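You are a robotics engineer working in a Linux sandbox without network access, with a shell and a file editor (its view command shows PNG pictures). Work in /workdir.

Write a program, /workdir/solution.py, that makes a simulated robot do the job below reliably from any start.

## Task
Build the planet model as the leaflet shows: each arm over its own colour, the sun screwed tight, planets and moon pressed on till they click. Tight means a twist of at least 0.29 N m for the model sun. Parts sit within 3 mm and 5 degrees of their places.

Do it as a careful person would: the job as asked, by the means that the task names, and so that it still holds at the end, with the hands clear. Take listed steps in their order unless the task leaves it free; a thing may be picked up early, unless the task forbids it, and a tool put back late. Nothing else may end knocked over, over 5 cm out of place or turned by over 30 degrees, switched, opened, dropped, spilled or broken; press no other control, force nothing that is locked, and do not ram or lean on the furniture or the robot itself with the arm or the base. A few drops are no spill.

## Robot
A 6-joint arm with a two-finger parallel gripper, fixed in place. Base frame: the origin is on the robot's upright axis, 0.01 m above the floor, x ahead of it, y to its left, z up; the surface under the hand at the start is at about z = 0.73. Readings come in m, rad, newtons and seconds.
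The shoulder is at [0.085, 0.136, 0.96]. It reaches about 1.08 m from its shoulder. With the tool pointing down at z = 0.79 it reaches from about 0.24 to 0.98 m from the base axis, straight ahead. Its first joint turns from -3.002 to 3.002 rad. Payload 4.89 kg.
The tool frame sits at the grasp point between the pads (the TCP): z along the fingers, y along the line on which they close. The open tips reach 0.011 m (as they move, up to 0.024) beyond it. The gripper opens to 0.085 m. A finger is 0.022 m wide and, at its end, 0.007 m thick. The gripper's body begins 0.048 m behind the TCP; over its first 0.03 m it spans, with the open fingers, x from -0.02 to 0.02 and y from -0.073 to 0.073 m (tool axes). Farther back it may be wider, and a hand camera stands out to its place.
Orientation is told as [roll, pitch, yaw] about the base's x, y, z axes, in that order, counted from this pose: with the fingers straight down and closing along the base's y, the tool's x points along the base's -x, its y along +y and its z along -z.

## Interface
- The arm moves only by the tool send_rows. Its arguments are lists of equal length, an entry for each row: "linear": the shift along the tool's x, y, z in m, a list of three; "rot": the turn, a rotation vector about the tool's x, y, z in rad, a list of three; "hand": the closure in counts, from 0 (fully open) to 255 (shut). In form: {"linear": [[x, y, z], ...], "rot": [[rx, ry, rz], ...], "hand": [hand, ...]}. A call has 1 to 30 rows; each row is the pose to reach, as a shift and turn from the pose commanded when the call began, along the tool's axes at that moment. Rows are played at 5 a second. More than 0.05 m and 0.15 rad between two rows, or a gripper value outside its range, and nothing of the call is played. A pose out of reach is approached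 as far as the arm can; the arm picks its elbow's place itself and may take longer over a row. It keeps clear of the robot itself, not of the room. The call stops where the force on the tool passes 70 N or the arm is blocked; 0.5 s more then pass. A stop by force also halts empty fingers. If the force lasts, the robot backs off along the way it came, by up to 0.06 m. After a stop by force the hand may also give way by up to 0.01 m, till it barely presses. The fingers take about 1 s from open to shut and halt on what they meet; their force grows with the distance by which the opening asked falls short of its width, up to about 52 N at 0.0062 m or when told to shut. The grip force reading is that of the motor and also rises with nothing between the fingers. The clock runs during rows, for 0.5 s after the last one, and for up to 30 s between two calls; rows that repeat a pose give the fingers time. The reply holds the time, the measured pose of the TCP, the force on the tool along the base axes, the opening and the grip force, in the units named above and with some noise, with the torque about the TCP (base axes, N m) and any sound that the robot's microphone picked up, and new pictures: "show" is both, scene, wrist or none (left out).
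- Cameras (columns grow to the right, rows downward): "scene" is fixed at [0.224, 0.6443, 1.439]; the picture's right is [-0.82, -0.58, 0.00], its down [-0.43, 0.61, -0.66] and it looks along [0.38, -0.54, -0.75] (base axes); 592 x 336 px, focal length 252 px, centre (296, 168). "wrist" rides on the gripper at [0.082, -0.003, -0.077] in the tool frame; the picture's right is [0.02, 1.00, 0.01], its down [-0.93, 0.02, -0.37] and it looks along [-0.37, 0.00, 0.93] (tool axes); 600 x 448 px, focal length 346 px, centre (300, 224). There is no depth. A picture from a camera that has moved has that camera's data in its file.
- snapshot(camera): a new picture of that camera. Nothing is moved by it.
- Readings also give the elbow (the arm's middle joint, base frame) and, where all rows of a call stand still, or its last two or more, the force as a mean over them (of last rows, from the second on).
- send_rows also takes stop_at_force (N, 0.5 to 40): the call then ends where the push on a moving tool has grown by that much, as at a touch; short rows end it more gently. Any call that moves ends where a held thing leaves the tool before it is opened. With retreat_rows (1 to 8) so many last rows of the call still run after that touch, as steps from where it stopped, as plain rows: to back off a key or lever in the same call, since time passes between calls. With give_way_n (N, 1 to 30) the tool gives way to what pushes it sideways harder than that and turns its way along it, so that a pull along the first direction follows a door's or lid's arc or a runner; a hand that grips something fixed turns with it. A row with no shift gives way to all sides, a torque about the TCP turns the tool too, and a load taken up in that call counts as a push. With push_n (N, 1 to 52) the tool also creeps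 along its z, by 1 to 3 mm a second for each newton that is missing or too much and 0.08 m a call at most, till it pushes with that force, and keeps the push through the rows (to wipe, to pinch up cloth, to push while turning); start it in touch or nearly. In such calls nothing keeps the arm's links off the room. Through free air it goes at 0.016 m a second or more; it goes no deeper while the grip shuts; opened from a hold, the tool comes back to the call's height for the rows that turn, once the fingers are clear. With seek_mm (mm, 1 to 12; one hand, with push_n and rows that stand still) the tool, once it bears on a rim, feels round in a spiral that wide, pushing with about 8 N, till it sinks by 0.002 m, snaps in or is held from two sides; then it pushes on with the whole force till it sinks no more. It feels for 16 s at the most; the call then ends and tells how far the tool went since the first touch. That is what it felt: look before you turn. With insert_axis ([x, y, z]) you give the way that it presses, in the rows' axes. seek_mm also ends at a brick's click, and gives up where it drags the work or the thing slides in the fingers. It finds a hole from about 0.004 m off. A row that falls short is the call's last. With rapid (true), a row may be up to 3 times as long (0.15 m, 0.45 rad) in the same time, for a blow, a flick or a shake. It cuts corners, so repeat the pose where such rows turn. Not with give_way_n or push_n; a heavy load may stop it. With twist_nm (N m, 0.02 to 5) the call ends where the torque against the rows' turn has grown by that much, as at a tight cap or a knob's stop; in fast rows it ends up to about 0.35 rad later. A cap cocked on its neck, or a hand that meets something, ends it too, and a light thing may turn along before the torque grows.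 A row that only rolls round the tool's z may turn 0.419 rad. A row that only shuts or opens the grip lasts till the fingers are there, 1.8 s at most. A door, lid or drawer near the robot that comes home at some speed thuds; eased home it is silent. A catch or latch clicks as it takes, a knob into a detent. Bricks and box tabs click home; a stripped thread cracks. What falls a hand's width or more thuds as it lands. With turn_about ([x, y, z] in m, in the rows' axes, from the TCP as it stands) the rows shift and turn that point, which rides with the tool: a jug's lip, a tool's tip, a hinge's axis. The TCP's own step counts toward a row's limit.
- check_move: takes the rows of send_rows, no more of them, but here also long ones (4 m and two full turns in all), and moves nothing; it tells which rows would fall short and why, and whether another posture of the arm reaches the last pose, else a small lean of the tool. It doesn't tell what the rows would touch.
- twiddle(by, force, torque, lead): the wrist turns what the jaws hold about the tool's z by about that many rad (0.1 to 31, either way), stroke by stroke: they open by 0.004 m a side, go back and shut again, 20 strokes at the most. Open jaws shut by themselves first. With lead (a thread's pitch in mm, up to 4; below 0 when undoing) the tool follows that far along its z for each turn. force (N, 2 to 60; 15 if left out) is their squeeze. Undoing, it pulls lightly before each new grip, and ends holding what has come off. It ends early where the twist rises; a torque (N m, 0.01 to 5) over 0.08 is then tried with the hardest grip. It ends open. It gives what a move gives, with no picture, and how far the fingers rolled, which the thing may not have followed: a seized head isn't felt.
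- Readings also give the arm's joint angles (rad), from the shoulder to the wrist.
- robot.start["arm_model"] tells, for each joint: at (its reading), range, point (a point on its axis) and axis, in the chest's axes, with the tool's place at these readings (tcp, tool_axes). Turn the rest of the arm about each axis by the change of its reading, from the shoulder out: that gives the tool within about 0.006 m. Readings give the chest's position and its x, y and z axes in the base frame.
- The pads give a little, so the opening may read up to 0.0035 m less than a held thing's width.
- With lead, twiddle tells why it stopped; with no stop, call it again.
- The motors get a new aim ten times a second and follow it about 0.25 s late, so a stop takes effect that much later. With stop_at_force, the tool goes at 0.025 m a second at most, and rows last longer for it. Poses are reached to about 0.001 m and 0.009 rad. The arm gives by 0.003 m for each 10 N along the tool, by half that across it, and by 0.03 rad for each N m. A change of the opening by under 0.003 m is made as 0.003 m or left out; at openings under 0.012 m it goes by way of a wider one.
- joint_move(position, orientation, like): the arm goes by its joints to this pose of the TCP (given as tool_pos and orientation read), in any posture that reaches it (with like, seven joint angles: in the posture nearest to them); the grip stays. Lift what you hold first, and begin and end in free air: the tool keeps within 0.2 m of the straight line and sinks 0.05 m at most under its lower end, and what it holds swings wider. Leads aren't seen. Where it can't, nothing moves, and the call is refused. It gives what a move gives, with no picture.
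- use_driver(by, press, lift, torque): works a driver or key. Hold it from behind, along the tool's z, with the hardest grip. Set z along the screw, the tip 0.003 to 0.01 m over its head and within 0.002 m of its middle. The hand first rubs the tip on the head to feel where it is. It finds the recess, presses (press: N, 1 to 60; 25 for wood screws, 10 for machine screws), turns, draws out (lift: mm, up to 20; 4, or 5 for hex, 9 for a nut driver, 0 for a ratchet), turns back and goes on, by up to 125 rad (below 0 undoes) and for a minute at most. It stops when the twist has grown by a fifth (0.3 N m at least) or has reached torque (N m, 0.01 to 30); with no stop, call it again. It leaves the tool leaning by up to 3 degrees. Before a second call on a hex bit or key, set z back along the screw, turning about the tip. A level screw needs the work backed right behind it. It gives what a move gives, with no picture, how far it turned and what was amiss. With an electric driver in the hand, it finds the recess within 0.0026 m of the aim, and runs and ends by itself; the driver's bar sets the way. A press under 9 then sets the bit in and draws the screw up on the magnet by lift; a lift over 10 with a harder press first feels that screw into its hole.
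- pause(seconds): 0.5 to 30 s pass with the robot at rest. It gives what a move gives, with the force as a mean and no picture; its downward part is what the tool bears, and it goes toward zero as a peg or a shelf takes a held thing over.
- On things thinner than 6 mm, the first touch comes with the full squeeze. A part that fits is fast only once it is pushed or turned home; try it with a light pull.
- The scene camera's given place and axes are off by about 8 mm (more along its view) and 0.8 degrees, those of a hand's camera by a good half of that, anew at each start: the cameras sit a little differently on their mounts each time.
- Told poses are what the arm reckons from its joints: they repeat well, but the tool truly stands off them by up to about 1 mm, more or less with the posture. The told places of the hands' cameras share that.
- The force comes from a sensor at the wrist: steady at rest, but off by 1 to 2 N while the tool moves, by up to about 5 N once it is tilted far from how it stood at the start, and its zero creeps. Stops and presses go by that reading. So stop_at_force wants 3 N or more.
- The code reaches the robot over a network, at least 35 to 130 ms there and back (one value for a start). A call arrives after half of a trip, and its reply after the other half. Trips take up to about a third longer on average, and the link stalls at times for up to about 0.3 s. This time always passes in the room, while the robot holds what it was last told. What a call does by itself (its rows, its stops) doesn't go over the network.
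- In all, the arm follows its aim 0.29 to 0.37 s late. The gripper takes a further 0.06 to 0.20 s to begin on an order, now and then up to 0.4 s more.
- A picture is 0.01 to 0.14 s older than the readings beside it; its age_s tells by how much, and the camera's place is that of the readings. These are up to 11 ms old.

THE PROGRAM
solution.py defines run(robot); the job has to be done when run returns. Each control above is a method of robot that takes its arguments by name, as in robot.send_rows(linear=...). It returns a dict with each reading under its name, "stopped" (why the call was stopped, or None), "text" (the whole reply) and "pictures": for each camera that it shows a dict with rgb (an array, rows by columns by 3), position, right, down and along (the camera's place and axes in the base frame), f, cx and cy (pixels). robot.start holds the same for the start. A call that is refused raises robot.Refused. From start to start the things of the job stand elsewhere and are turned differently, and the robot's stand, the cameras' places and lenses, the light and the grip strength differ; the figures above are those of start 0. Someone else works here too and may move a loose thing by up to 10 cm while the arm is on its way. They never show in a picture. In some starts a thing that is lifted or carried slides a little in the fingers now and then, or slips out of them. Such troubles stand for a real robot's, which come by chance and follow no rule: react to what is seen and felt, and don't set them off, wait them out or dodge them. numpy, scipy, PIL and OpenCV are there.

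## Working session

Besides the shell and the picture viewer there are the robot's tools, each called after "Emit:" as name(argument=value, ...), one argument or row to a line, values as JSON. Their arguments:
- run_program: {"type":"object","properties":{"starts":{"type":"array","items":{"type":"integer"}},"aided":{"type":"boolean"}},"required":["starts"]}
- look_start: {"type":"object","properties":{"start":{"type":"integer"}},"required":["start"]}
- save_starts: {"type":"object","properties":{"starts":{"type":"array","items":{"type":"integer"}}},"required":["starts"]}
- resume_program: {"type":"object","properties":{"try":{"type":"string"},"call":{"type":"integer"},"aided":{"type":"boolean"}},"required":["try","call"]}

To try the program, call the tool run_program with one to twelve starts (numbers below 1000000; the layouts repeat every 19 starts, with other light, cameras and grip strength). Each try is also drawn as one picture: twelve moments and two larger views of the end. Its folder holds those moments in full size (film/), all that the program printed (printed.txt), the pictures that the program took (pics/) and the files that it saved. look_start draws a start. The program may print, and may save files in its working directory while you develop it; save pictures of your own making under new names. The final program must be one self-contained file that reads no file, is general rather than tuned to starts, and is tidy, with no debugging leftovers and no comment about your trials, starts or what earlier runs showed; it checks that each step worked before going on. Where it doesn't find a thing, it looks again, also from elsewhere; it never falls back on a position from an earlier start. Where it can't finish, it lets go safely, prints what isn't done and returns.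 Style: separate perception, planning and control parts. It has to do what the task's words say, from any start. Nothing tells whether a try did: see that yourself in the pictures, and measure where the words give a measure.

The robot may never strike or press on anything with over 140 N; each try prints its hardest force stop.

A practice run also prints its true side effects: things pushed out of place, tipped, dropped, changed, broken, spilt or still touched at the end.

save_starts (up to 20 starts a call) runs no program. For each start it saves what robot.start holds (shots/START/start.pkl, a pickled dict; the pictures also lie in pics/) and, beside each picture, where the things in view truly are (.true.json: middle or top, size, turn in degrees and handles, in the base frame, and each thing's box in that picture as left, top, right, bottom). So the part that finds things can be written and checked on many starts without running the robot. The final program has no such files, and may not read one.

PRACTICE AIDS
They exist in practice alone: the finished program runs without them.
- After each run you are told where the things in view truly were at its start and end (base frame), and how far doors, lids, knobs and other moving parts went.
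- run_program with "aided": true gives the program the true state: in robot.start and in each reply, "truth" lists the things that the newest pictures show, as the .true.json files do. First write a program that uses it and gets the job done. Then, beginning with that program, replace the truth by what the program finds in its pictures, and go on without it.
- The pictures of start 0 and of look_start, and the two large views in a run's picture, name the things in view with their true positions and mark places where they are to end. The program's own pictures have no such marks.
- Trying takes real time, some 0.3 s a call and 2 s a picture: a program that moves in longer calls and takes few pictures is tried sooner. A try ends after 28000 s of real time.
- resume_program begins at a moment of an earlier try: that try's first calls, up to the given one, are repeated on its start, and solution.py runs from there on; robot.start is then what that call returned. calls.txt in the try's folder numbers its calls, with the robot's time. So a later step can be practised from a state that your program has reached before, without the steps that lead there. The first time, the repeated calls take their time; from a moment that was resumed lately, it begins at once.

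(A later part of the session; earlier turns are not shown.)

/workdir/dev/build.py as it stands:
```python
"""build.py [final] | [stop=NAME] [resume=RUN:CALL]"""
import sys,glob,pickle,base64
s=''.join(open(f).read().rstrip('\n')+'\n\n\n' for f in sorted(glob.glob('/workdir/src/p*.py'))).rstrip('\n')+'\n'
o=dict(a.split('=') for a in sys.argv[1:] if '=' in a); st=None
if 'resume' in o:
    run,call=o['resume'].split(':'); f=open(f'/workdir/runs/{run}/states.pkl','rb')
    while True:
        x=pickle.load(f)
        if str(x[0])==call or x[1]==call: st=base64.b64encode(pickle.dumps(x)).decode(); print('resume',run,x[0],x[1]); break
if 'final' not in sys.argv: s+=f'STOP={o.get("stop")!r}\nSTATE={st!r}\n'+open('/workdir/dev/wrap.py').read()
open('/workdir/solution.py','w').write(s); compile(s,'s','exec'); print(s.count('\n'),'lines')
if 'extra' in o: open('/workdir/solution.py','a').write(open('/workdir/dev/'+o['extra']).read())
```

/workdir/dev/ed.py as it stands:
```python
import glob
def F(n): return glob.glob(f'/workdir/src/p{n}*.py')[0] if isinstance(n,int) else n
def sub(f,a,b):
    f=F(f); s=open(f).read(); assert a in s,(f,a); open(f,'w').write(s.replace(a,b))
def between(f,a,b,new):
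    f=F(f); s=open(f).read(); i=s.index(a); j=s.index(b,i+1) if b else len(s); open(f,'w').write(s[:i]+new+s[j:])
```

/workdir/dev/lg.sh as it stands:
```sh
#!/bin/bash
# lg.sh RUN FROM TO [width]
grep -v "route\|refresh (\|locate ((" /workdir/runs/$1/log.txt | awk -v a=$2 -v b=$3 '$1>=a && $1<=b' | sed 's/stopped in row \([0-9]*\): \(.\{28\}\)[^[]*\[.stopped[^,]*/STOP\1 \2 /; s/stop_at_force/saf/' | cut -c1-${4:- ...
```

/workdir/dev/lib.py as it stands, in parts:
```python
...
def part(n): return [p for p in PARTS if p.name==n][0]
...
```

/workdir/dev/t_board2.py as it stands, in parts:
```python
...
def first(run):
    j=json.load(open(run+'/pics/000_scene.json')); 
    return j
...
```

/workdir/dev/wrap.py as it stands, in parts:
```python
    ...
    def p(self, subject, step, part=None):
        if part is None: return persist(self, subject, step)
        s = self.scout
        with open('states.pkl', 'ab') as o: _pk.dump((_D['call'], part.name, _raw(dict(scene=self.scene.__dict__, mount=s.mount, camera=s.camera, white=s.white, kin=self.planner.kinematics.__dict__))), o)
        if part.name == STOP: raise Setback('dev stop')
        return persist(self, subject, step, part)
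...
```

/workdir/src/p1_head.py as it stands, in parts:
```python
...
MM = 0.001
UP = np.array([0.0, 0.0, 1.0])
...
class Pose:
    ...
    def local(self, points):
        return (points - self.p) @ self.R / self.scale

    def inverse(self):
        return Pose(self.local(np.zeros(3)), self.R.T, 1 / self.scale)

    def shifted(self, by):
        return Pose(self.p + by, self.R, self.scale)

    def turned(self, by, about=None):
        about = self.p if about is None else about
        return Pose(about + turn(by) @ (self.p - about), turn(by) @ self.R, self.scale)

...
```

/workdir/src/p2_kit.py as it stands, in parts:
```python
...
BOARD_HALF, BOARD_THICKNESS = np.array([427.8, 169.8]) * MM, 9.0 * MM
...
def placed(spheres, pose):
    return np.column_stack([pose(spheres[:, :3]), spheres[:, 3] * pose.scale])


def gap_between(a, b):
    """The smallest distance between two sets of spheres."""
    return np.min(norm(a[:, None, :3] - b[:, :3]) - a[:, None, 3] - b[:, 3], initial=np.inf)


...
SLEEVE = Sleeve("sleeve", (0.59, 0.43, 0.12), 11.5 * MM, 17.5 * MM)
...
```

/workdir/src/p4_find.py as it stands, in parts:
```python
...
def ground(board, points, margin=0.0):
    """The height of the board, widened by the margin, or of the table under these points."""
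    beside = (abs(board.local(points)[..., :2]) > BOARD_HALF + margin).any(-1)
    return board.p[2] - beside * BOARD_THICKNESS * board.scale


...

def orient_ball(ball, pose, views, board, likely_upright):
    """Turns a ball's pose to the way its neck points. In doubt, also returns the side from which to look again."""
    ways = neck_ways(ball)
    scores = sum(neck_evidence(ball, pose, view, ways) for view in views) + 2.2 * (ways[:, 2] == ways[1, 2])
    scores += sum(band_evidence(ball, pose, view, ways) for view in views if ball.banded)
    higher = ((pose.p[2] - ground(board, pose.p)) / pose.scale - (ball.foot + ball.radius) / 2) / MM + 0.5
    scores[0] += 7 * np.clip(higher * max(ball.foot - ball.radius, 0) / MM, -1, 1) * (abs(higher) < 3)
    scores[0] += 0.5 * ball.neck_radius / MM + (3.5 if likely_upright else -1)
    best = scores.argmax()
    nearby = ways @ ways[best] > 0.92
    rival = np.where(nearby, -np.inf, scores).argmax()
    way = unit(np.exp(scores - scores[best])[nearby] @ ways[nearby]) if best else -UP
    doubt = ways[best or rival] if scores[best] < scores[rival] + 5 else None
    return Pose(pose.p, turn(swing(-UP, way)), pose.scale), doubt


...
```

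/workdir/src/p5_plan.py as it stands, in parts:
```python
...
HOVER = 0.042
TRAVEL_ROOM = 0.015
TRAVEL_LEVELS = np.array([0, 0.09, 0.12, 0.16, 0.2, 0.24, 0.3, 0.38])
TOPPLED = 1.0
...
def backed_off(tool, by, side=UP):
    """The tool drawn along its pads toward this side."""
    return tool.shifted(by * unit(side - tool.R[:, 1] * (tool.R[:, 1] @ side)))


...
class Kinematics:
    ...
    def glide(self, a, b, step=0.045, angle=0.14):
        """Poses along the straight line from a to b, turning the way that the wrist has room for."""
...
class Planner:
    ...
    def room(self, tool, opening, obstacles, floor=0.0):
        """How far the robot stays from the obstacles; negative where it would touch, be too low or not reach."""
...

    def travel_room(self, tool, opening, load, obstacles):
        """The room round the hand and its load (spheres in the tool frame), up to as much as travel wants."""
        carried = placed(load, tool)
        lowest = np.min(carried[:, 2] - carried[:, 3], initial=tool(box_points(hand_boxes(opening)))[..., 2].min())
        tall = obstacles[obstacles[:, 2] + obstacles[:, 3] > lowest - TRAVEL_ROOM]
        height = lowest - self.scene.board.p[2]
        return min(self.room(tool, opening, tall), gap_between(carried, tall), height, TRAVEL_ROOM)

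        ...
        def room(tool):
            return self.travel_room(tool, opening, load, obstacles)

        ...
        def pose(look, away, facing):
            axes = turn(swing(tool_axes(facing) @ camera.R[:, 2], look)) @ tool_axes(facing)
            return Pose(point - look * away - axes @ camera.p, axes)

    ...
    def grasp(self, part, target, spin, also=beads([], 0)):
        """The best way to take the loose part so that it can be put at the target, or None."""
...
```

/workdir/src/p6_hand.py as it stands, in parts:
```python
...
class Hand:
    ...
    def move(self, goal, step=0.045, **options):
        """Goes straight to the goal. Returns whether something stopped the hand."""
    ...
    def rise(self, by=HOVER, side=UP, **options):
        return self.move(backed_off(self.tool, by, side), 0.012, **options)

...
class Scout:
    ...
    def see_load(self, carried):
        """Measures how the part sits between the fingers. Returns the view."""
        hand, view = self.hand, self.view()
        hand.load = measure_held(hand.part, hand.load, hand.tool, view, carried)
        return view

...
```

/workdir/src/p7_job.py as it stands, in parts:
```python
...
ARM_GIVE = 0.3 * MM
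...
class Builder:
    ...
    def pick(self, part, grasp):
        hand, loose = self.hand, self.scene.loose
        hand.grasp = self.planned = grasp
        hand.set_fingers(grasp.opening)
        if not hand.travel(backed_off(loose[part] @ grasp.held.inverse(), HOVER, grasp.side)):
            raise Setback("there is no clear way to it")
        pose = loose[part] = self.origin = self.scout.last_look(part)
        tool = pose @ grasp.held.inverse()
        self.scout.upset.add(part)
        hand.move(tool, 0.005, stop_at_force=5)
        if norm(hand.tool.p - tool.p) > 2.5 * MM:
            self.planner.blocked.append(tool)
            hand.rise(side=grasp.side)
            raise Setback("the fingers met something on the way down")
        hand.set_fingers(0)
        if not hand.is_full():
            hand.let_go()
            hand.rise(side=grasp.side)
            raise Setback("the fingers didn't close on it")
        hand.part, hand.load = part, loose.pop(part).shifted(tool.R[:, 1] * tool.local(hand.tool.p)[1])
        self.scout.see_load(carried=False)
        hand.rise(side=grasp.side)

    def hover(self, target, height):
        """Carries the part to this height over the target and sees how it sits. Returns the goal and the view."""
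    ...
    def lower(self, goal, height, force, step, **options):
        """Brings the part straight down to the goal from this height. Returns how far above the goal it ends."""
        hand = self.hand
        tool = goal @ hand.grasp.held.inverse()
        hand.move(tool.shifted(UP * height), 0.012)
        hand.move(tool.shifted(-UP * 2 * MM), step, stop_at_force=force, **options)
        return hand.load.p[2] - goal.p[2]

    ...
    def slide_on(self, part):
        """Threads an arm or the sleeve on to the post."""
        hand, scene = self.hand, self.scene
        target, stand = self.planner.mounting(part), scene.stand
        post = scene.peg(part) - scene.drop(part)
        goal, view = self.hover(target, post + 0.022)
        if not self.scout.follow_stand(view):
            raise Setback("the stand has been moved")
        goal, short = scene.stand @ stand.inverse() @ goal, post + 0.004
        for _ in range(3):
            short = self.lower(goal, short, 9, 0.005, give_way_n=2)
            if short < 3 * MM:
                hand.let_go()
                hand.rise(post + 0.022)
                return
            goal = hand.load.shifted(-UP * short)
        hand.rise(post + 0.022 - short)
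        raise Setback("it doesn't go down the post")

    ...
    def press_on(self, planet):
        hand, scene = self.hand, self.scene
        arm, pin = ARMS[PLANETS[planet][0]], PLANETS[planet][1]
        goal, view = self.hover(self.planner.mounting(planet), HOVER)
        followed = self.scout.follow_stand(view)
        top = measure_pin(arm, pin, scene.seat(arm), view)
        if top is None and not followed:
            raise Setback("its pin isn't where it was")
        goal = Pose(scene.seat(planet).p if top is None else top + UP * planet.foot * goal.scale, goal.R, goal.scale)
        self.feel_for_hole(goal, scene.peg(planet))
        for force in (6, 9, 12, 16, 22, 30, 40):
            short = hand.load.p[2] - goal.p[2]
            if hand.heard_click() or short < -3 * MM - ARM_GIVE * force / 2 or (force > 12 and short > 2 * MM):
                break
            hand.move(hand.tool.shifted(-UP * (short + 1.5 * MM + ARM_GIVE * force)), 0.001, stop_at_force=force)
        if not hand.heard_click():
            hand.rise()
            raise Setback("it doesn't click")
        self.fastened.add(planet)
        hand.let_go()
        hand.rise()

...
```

View /workdir/runs/033_start67/film.png

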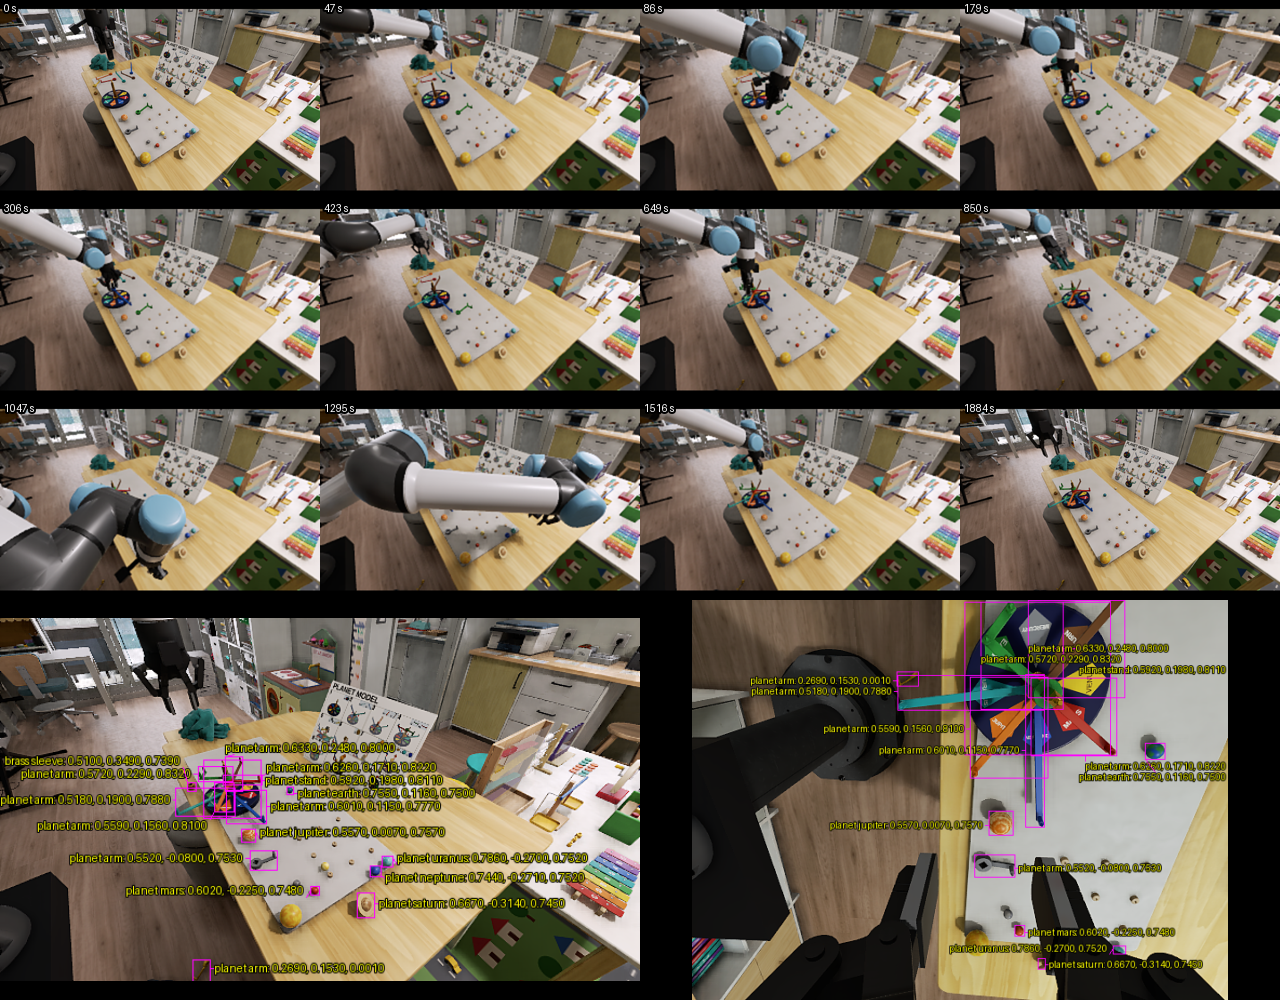

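```bash
cd /workdir && cat > /tmp/e.py <<'E'
import sys; sys.path.insert(0,'/workdir/dev')
from ed import *
sub(5,'''    def travel_room(self''','''    def lift_off(self, part, tool, grasp):
        """The corners of the way out for a gripped part. One that lies by the table's front edge is drawn in first."""
        board, obstacles, load = self.scene.board, self.scene.obstacles(part), placed(part.body, grasp.held)
        low, top = (backed_off(tool, distance, grasp.side) for distance in (BOARD_THICKNESS + 0.006, HOVER))
        wanted = EDGE_ROOM - BOARD_HALF[1] - board.local(tool(grasp.held.p))[1]
        for inward, aside in product(np.arange(wanted, 0.01, -0.015) if grasp.side is UP else [], (0, -0.7, 0.7)):
            shift = inward * board.R @ [aside, 1, 0]
            corners = [low, low.shifted(shift), top.shifted(shift)]
            way = [there for leg in zip(corners, corners[1:]) for there in self.kinematics.glide(*leg, 0.006)]
            if all(min(self.room(there, grasp.width, obstacles), gap_between(placed(load, there), obstacles)) > 0.006
                   for there in way):
                return corners
        return [top]

    def travel_room(self''')
sub(5,"TRAVEL_ROOM = 0.015\n","TRAVEL_ROOM, EDGE_ROOM = 0.015, 0.06\n")
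sub(7,'''        self.scout.see_load(carried=False)
        hand.rise(side=grasp.side)
''','''        self.scout.see_load(carried=False)
        for corner in self.planner.lift_off(part, hand.tool, hand.grasp):
            hand.move(corner, 0.012)
''')
sub(7,'''        goal, short = scene.stand @ stand.inverse() @ goal, post + 0.004
        for _ in range(3):
            short = self.lower(goal, short, 9, 0.005, give_way_n=2)
''','''        goal, short = scene.stand @ stand.inverse() @ goal, post
        for wiggle in (0, 0, 0.08, -0.08) if part is SLEEVE else (0, 0, 0):
            short = self.lower(goal.turned(UP * wiggle), short + 0.004, 9, 0.005, give_way_n=2)
''')
sub(7,'''            goal = hand.load.shifted(-UP * short)
''','')
sub(7,'''        for force in (6, 9, 12, 16, 22, 30, 40):
            short = hand.load.p[2] - goal.p[2]
''','''        for force in (7, 10, 14, 19, 25, 33, 45):
            short, more = hand.load.p[2] - goal.p[2], min(force - hand.reply["wrist_force"][2], 40)
''')
sub(7,'''            hand.move(hand.tool.shifted(-UP * (short + 1.5 * MM + ARM_GIVE * force)), 0.001, stop_at_force=force)
''','''            if more > 3:
                hand.move(hand.tool.shifted(-UP * (short + 1.5 * MM + ARM_GIVE * more)), 0.001, stop_at_force=more)
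''')
E
python /tmp/e.py; awk 'length>120 {print FILENAME":"FNR": "$0}' src/p*.py; dev/lg.sh 033_start56 815 900 | grep -v "  \. \|route\|track_st" | cut -c1-230;  python dev/build.py resume=033_start62:sleeve stop=sun
```

```text
 816 1776.2 identify ( Earth (v812 v814 v816)) -> True  0.51
 816 1776.2 orient_ball (Earth <901.7 176.5 757.6 y0.0 t0.0> (v812 v814 v816) <711.5 223.3 755.5 y-86.2 t0.0> True) -> (<901.7 176.5 757.6 y-1.7 t60.2> [-0.8388 -0.1188 -0.5314])  
 818 1779.7 orient_ball (Earth <901.6 176.5 757.7 y-1.7 t60.2> (v812 v814 v816 v818) <711.5 223.3 755.5 y-86.2 t0.0> True) -> (<901.6 176.5 757.7 y-10.3 t59.4> [ 0.2918  0.7953 -0.5314])  
 820 1787.9 orient_ball (Earth <901.6 176.5 757.7 y-10.3 t59.4> (v812 v814 v816 v818 v820) <711.5 223.3 755.5 y-86.2 t0.0> True) -> (<901.6 176.5 757.7 y0.0 t0.0> [ 0.2918  0.7953 -0.5314])  
 822 1790.8 orient_ball (Earth <901.7 176.6 757.6 y0.0 t0.0> (v812 v814 v816 v818 v820 v822) <711.5 223.3 755.5 y-86.2 t0.0> True) -> (<901.7 176.6 757.6 y0.0 t0.0> [ 0.2918  0.7953 -0.5314])  
 824 1793.9 orient_ball (Earth <901.7 176.6 757.6 y0.0 t0.0> (v812 v814 v816 v818 v820 v822 v824) <711.5 223.3 755.5 y-86.2 t0.0> True) -> (<901.7 176.6 757.6 y0.0 t0.0> [-0.8388 -0.1188 -0.5314])  
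 824 1793.9 inspect ( Earth) -> <901.7 176.6 757.6 y0.0 t0.0> 1.3s 
 824 1793.9 grasp ( Earth T24 -1.971) -> (<5.5 -0.0 17.4 y-170.0 t180.0> 0.02184 0.03384 [0. 0. 1.])  
 824 1793.9 > pick ( Earth (<5.5 -0.0 17.4 y-170.0 t180.0> 0.02184 0.03384 [0. 0. 1.]))
 829 1803.3 confirm (Earth <901.7 176.6 757.6 y0.0 t0.0> v829) -> <901.7 176.9 757.6 y0.0 t0.0>  
 832 1808.8 measure_held (Earth <901.7 176.8 757.6 y-0.0 t0.0> <906.8 177.7 774.7 y-169.9 t179.8> v832 False) -> <901.3 177.0 757.6 y0.0 t0.0>  
 838 1819.4 measure_held (Earth <678.2 389.0 917.7 y132.7 t0.2> <673.9 392.5 934.8 y-37.2 t180.0> v838 True) -> <678.2 389.0 917.8 y132.7 t0.2>  
 838 1819.4 measure_pin (green arm 0 <696.4 307.7 840.9 y102.5 t0.0> v838) -> [0.6786 0.3886 0.8627]  
 840 1823.1 lower ( <678.6 388.6 875.5 y132.5 t0.0> 0.0093 4 0.001) -> 0.005293  end<677.9 388.5 880.8 y132.8 t0.2>
 842 1826.3 lower ( <679.5 388.6 875.5 y132.5 t0.0> 0.0093 4 0.001) -> 0.004993  end<680.0 388.4 880.5 y132.8 t0.2>
 844 1829.6 lower ( <679.1 389.4 875.5 y132.5 t0.0> 0.0093 4 0.001) -> 0.005093  end<678.9 389.0 880.6 y132.8 t0.2>
 846 1832.9 lower ( <678.2 389.4 875.5 y132.5 t0.0> 0.0093 4 0.001) -> 0.005293  end<678.2 389.4 880.8 y132.8 t0.2>
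 848 1836.0 lower ( <677.7 388.6 875.5 y132.5 t0.0> 0.0093 4 0.001) -> 0.005193  end<677.7 388.3 880.7 y132.8 t0.2>
 850 1839.2 lower ( <678.2 387.9 875.5 y132.5 t0.0> 0.0093 4 0.001) -> 0.005093  end<678.6 388.0 880.6 y132.8 t0.2>
 852 1842.4 lower ( <679.1 387.9 875.5 y132.5 t0.0> 0.0093 4 0.001) -> 0.004893  end<679.1 387.8 880.4 y132.8 t0.2>
 854 1845.5 lower ( <680.4 388.6 875.5 y132.5 t0.0> 0.0093 4 0.001) -> 0.004993  end<680.5 389.3 880.5 y132.8 t0.2>
 856 1848.7 lower ( <680.1 389.7 875.5 y132.5 t0.0> 0.0093 4 0.001) -> 0.004993  end<679.7 389.6 880.5 y132.8 t0.2>
 858 1851.9 lower ( <679.2 390.3 875.5 y132.5 t0.0> 0.0093 4 0.001) -> 0.005093  end<679.9 390.5 880.6 y132.8 t0.2>
 860 1855.1 lower ( <678.1 390.3 875.5 y132.5 t0.0> 0.0093 4 0.001) -> 0.004893  end<678.2 389.9 880.4 y132.8 t0.2>
 862 1858.3 lower ( <677.2 389.7 875.5 y132.5 t0.0> 0.0093 4 0.001) -> 0.005293  end<677.1 390.7 880.8 y132.8 t0.2>
 864 1861.4 lower ( <676.8 388.6 875.5 y132.5 t0.0> 0.0093 4 0.001) -> 0.004993  end<677.3 388.1 880.5 y132.8 t0.2>
 866 1864.6 lower ( <677.2 387.6 875.5 y132.5 t0.0> 0.0093 4 0.001) -> 0.004893  end<676.9 387.3 880.4 y132.8 t0.2>
 868 1867.9 lower ( <678.1 386.9 875.5 y132.5 t0.0> 0.0093 4 0.001) -> 0.004993  end<677.9 387.6 880.5 y132.8 t0.2>
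 870 1871.1 lower ( <679.2 386.9 875.5 y132.5 t0.0> 0.0093 4 0.001) -> 0.005093  end<679.7 386.9 880.6 y132.8 t0.2>
 872 1874.4 lower ( <680.1 387.6 875.5 y132.5 t0.0> 0.0093 4 0.001) -> 0.005093  end<679.4 387.1 880.6 y132.8 t0.2>
 873 1876.0 PRINT Earth: its hole doesn't find the pin
 873 1876.0 > set_down ( T61)
 875 1878.8 measure_held (Earth <632.8 488.2 810.0 y150.0 t0.1> <627.7 490.3 827.0 y-19.9 t179.8> v875 True) -> <632.9 488.4 810.0 y150.0 t0.1>  
 877 1882.4 lower ( <632.5 488.1 768.3 y150.0 t0.0> 0.006 3 0.0015) -> -0.001468  end<632.7 488.4 766.8 y150.0 t0.1>
 881 1888.5 > install ( Earth)
 889 1907.5 identify ( Earth (v883 v887 v889)) -> True  0.49
 893 1918.9 orient_ball (Earth <632.5 488.8 766.5 y150.0 t0.1> (v883 v887 v889 v891 v893) <711.5 223.3 755.5 y-86.2 t0.0> False) -> (<632.5 488.8 766.5 y17.6 t57.8> None)  
 893 1918.9 inspect ( Earth) -> <632.5 488.8 766.5 y17.6 t57.8>  
 893 1918.9 > rehouse ( Earth)
 893 1918.9 grasp ( Earth T60 1.165) -> (<0.0 0.0 17.4 y144.5 t146.1> 0.02184 0.03384 [0. 0. 1.])  
 893 1918.9 > pick ( Earth (<0.0 0.0 17.4 y144.5 t146.1> 0.02184 0.03384 [0. 0. 1.]))
 896 1925.6 confirm (Earth <632.5 488.8 766.5 y17.6 t57.8> v896) -> <632.8 489.0 766.5 y17.6 t57.8>  
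 899 1931.0 measure_held (Earth <632.9 489.1 766.5 y17.6 t57.8> <626.7 492.7 782.1 y150.0 t156.2> v899 False) -> <632.5 489.7 766.5 y17.6 t57.8>  
 900 1932.6 > set_down ( T60)
resume 033_start62 251 sleeve
2171 lines
```

```bash
cd /workdir && cat > /tmp/e.py <<'E'
import sys; sys.path.insert(0,'/workdir/dev')
from ed import *
sub(4,'''    higher = ((pose.p[2] - ground(board, pose.p)) / pose.scale - (ball.foot + ball.radius) / 2) / MM + 0.5
''','''    below = ground(board, pose.p)
    higher = ((pose.p[2] - below) / pose.scale - (ball.foot + ball.radius) / 2) / MM + 0.5
''')
sub(4,"(3.5 if likely_upright else -1)","untouched * (2 if below < board.p[2] else 4.5) - 1")
sub(4,"likely_upright","untouched")
E
python /tmp/e.py; python dev/build.py resume=033_start62:sleeve stop=sun
```

```text
resume 033_start62 251 sleeve
2172 lines
```

Emit:
resume_program(
  try="033_start62",
  call=251,
  aided=true,
)

```text
start 62: the program ran to its end; ended at 626 s after 52 calls; force stops 0; side effects: none; picture: runs/034_start62/film.png
truly, at the start (base frame, m): planet stand middle [0.721, 0.19, 0.831], turned -86.0 degrees; planet arm middle [0.951, 0.483, 0.768], turned 16.0 degrees; planet arm middle [0.76, 0.478, 0.771], turned 92.0 degrees; planet arm middle [0.814, 0.44, 0.771], turned -91.0 degrees; planet arm middle [0.723, 0.466, 0.771], turned 86.0 degrees; planet arm middle [0.661, 0.504, 0.771], turned -121.0 degrees; planet arm middle [0.671, -0.002, 0.771], turned -78.0 degrees; planet arm middle [0.573, 0.485, 0.77], turned 62.0 degrees; planet arm middle [0.589, 0.095, 0.771], turned -50.0 degrees; brass sleeve middle [0.726, 0.335, 0.765], turned -19.0 degrees; planet neptune middle [0.621, -0.167, 0.769], turned -8.0 degrees; planet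 uranus middle [0.82, -0.235, 0.77], turned 124.0 degrees; planet saturn middle [0.793, -0.132, 0.772], turned 78.0 degrees; planet jupiter middle [0.602, 0.182, 0.775], turned 132.0 degrees; planet mars middle [0.737, -0.26, 0.766], turned -120.0 degrees; planet earth middle [0.903, 0.084, 0.759], turned -160.0 degrees
truly, at the end (base frame, m): planet stand middle [0.721, 0.19, 0.831], turned -85.0 degrees; planet arm middle [0.777, 0.256, 0.796], turned 49.0 degrees; planet arm middle [0.779, 0.14, 0.807], turned -41.0 degrees; planet arm middle [0.654, 0.185, 0.819], turned -176.0 degrees; planet arm middle [0.776, 0.194, 0.83], turned 4.0 degrees; planet arm middle [0.717, 0.234, 0.842], turned 94.0 degrees; planet arm middle [0.712, 0.154, 0.853], turned -86.0 degrees; planet arm middle [0.7, 0.208, 0.865], turned 139.0 degrees; planet arm middle [0.708, 0.175, 0.876], turned -131.0 degrees; brass sleeve middle [0.721, 0.19, 0.882], turned 5.0 degrees; planet neptune middle [0.621, -0.167, 0.769], turned -8.0 degrees; planet uranus middle [0.82, -0.235, 0.77], turned 124.0 degrees; planet saturn middle [0.793, -0.132, 0.772], turned 78.0 degrees; planet jupiter middle [0.632, 0.296, 0.775], turned -138.0 degrees; planet mars middle [0.737, -0.26, 0.766], turned -120.0 degrees; planet earth middle [0.903, 0.084, 0.759], turned -160.0 degrees
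```

```bash
cd /workdir && ls -d runs/034*; cat runs/034*/log.txt | grep -v route | cut -c1-250 | tail -32
```

```text
runs/034_start62
 282  591.7     . 4 255  [0.7199, 0.1905, 0.9535] [0.005, 0.107, 2.344] F [-0.2, 0.1, 0.4] T -0.03 w 0.0229  
 283  592.8     . 2 255 {'show': 'wrist'} [0.7199, 0.1905, 0.9534] [0.007, 0.108, 2.344] F [0.0, 0.1, 0.4] T -0.02 w 0.0229  
 283  592.8 measure_held (sleeve <720.3 190.0 927.4 y94.2 t0.0> <719.9 190.5 953.4 y-45.7 t173.8> v283 True) -> <720.3 190.0 927.3 y94.5 t0.7>  TRUE@283 [0.72, 0.19, 0.936] y9.0 t0 z[0.927, 0.945]
 283  592.8 track_stand (<720.4 189.7 756.7 y4.5 t0.0> v283) -> <720.3 189.7 756.7 y4.4 t0.0>  TRUE@283 [0.721, 0.19, 0.831] y-85.0 t0 z[0.756, 0.905]
 284  594.2     . 2 255  [0.7204, 0.1904, 0.9358] [0.005, 0.1, 2.344] F [0.2, 0.0, 0.8] T 0.0 w 0.0229  
 285  596.4     . 8 255 {'stop_at_force': 9, 'give_way_n': 2} [0.7206, 0.1901, 0.9096] [0.007, 0.1, 2.342] F [-0.2, -0.2, 2.5] T -0.02 w 0.0229 stopped in row 8: the force on the tool changed by as much as was aske ["stopped in row 8: the force on th
 285  596.4 lower ( <720.3 189.7 874.3 y94.4 t0.0> 0.03495 9 0.005) -> 0.009205  end<720.9 189.8 883.5 y94.4 t0.3>
 286  597.3     . 1 255  [0.7204, 0.1902, 0.9137] [0.005, 0.099, 2.344] F [0.0, -0.3, 0.5] T -0.01 w 0.0229  
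 287  598.6     . 4 255 {'stop_at_force': 9, 'give_way_n': 2} [0.7205, 0.19, 0.9095] [0.005, 0.1, 2.342] F [0.1, 0.0, 2.9] T -0.03 w 0.0229 stopped in row 4: the force on the tool changed by as much as was aske ["stopped in row 4: the force on the to
 287  598.6 lower ( <720.3 189.7 874.3 y94.4 t0.0> 0.0132 9 0.005) -> 0.009105  end<720.8 189.7 883.4 y94.4 t0.3>
 288  599.6     . 1 255  [0.7204, 0.19, 0.9135] [0.007, 0.099, 2.417] F [-0.1, -0.3, 0.4] T -0.01 w 0.0229  
 289  600.8     . 4 255 {'stop_at_force': 9, 'give_way_n': 2} [0.7204, 0.1901, 0.9106] [0.007, 0.099, 2.417] F [0.0, 0.1, 2.6] T -0.03 w 0.0229 stopped in row 4: the force on the tool changed by as much as was aske ["stopped in row 4: the force on th
 289  600.8 lower ( <720.3 189.7 874.3 y99.0 t0.0> 0.0131 9 0.005) -> 0.0102  end<720.7 189.8 884.5 y98.7 t0.2>
 290  602.0     . 2 255  [0.7205, 0.1902, 0.9139] [0.005, 0.097, 2.26] F [0.2, -0.2, -0.2] T -0.01 w 0.0229  
 291  603.6     . 4 255 {'stop_at_force': 9, 'give_way_n': 2} [0.7207, 0.19, 0.9001] [0.004, 0.101, 2.26] F [-1.5, -0.4, 5.3] T 0.0 w 0.0229  
 291  603.6 lower ( <720.3 189.7 874.3 y89.9 t0.0> 0.0142 9 0.005) -> -0.0002947  end<721.0 189.7 874.0 y89.7 t0.4>
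 292  605.6     . 2 150  [0.7207, 0.19, 0.9004] [0.005, 0.099, 2.26] F [0.1, -0.3, 1.1] T 0.02 w 0.0357  
 293  607.4     . 5 150  [0.7203, 0.1901, 0.9513] [0.005, 0.1, 2.252] F [0.0, 0.1, 0.6] T -0.03 w 0.0357  
 294  610.1     . 8 150  [0.7111, 0.0863, 0.9713] [-0.48, -0.646, 2.217] F [0.3, 2.0, -1.5] T 0.08 w 0.0357  
 295  611.2     . 2 150 {'show': 'wrist'} [0.711, 0.0859, 0.9708] [-0.482, -0.646, 2.218] F [0.0, 2.6, -1.9] T 0.04 w 0.0357  
 295  611.2 track_stand (<720.3 189.7 756.7 y4.4 t0.0> v295) -> <720.6 189.6 756.7 y4.5 t0.0>  TRUE@295 [0.721, 0.19, 0.831] y-85.0 t0 z[0.756, 0.905]
 295  611.2 shows_mounted (sleeve <720.6 189.6 874.3 y-175.5 t0.0> 0 v295) -> True  TRUE@295 [0.721, 0.19, 0.882] y5.0 t0 z[0.874, 0.891]
 295  611.2 grasp ( Earth T24 0 [516]) -> (<0.0 0.0 17.5 y140.0 t180.0> 0.02123 0.03323 [0. 0. 1.])  
 295  611.2 PRINT Stopped: dev stop
 296  613.6     . 7 150  [0.5451, 0.0674, 1.0746] [-0.007, 0.004, 2.15] F [0.0, 0.1, 0.5] T -0.01 w 0.0357  
 296  613.6 PRINT Not done: fitting sun, fitting Jupiter, fitting Saturn, fitting Uranus, fitting Neptune, fitting moon, fitting Mercury, fitting Venus, fitting Earth, fitting Mars, tightening the sun.
 297  615.7     . 6 150  [0.7756, 0.0958, 1.1332] [-0.005, -0.14, 2.147] F [-0.2, 0.2, 0.3] T 0.01 w 0.0357  
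 298  616.9     . 2 150 {'show': 'wrist'} [0.7754, 0.0957, 1.1334] [-0.007, -0.138, 2.147] F [-0.5, 0.2, 0.2] T 0.0 w 0.0357  
 299  620.2     . 8 150  [0.6785, 0.3676, 1.0944] [0.356, 0.758, 2.403] F [-0.5, -0.7, 2.4] T 0.05 w 0.0357  
 300  622.3     . 2 150 {'show': 'wrist'} [0.6784, 0.3689, 1.0955] [0.354, 0.758, 2.403] F [-0.3, -0.7, 2.1] T 0.01 w 0.0357  
 301  624.5     . 7 150  [0.546, 0.2186, 1.0997] [-0.533, 0.527, 1.847] F [0.5, 0.2, 1.9] T -0.03 w 0.0357  
 302  625.7     . 2 150 {'show': 'wrist'} [0.546, 0.2188, 1.1] [-0.531, 0.527, 1.847] F [0.7, 0.2, 1.9] T -0.04 w 0.0357  
```

```bash
cd /workdir && python dev/build.py
```

```text
2172 lines
```

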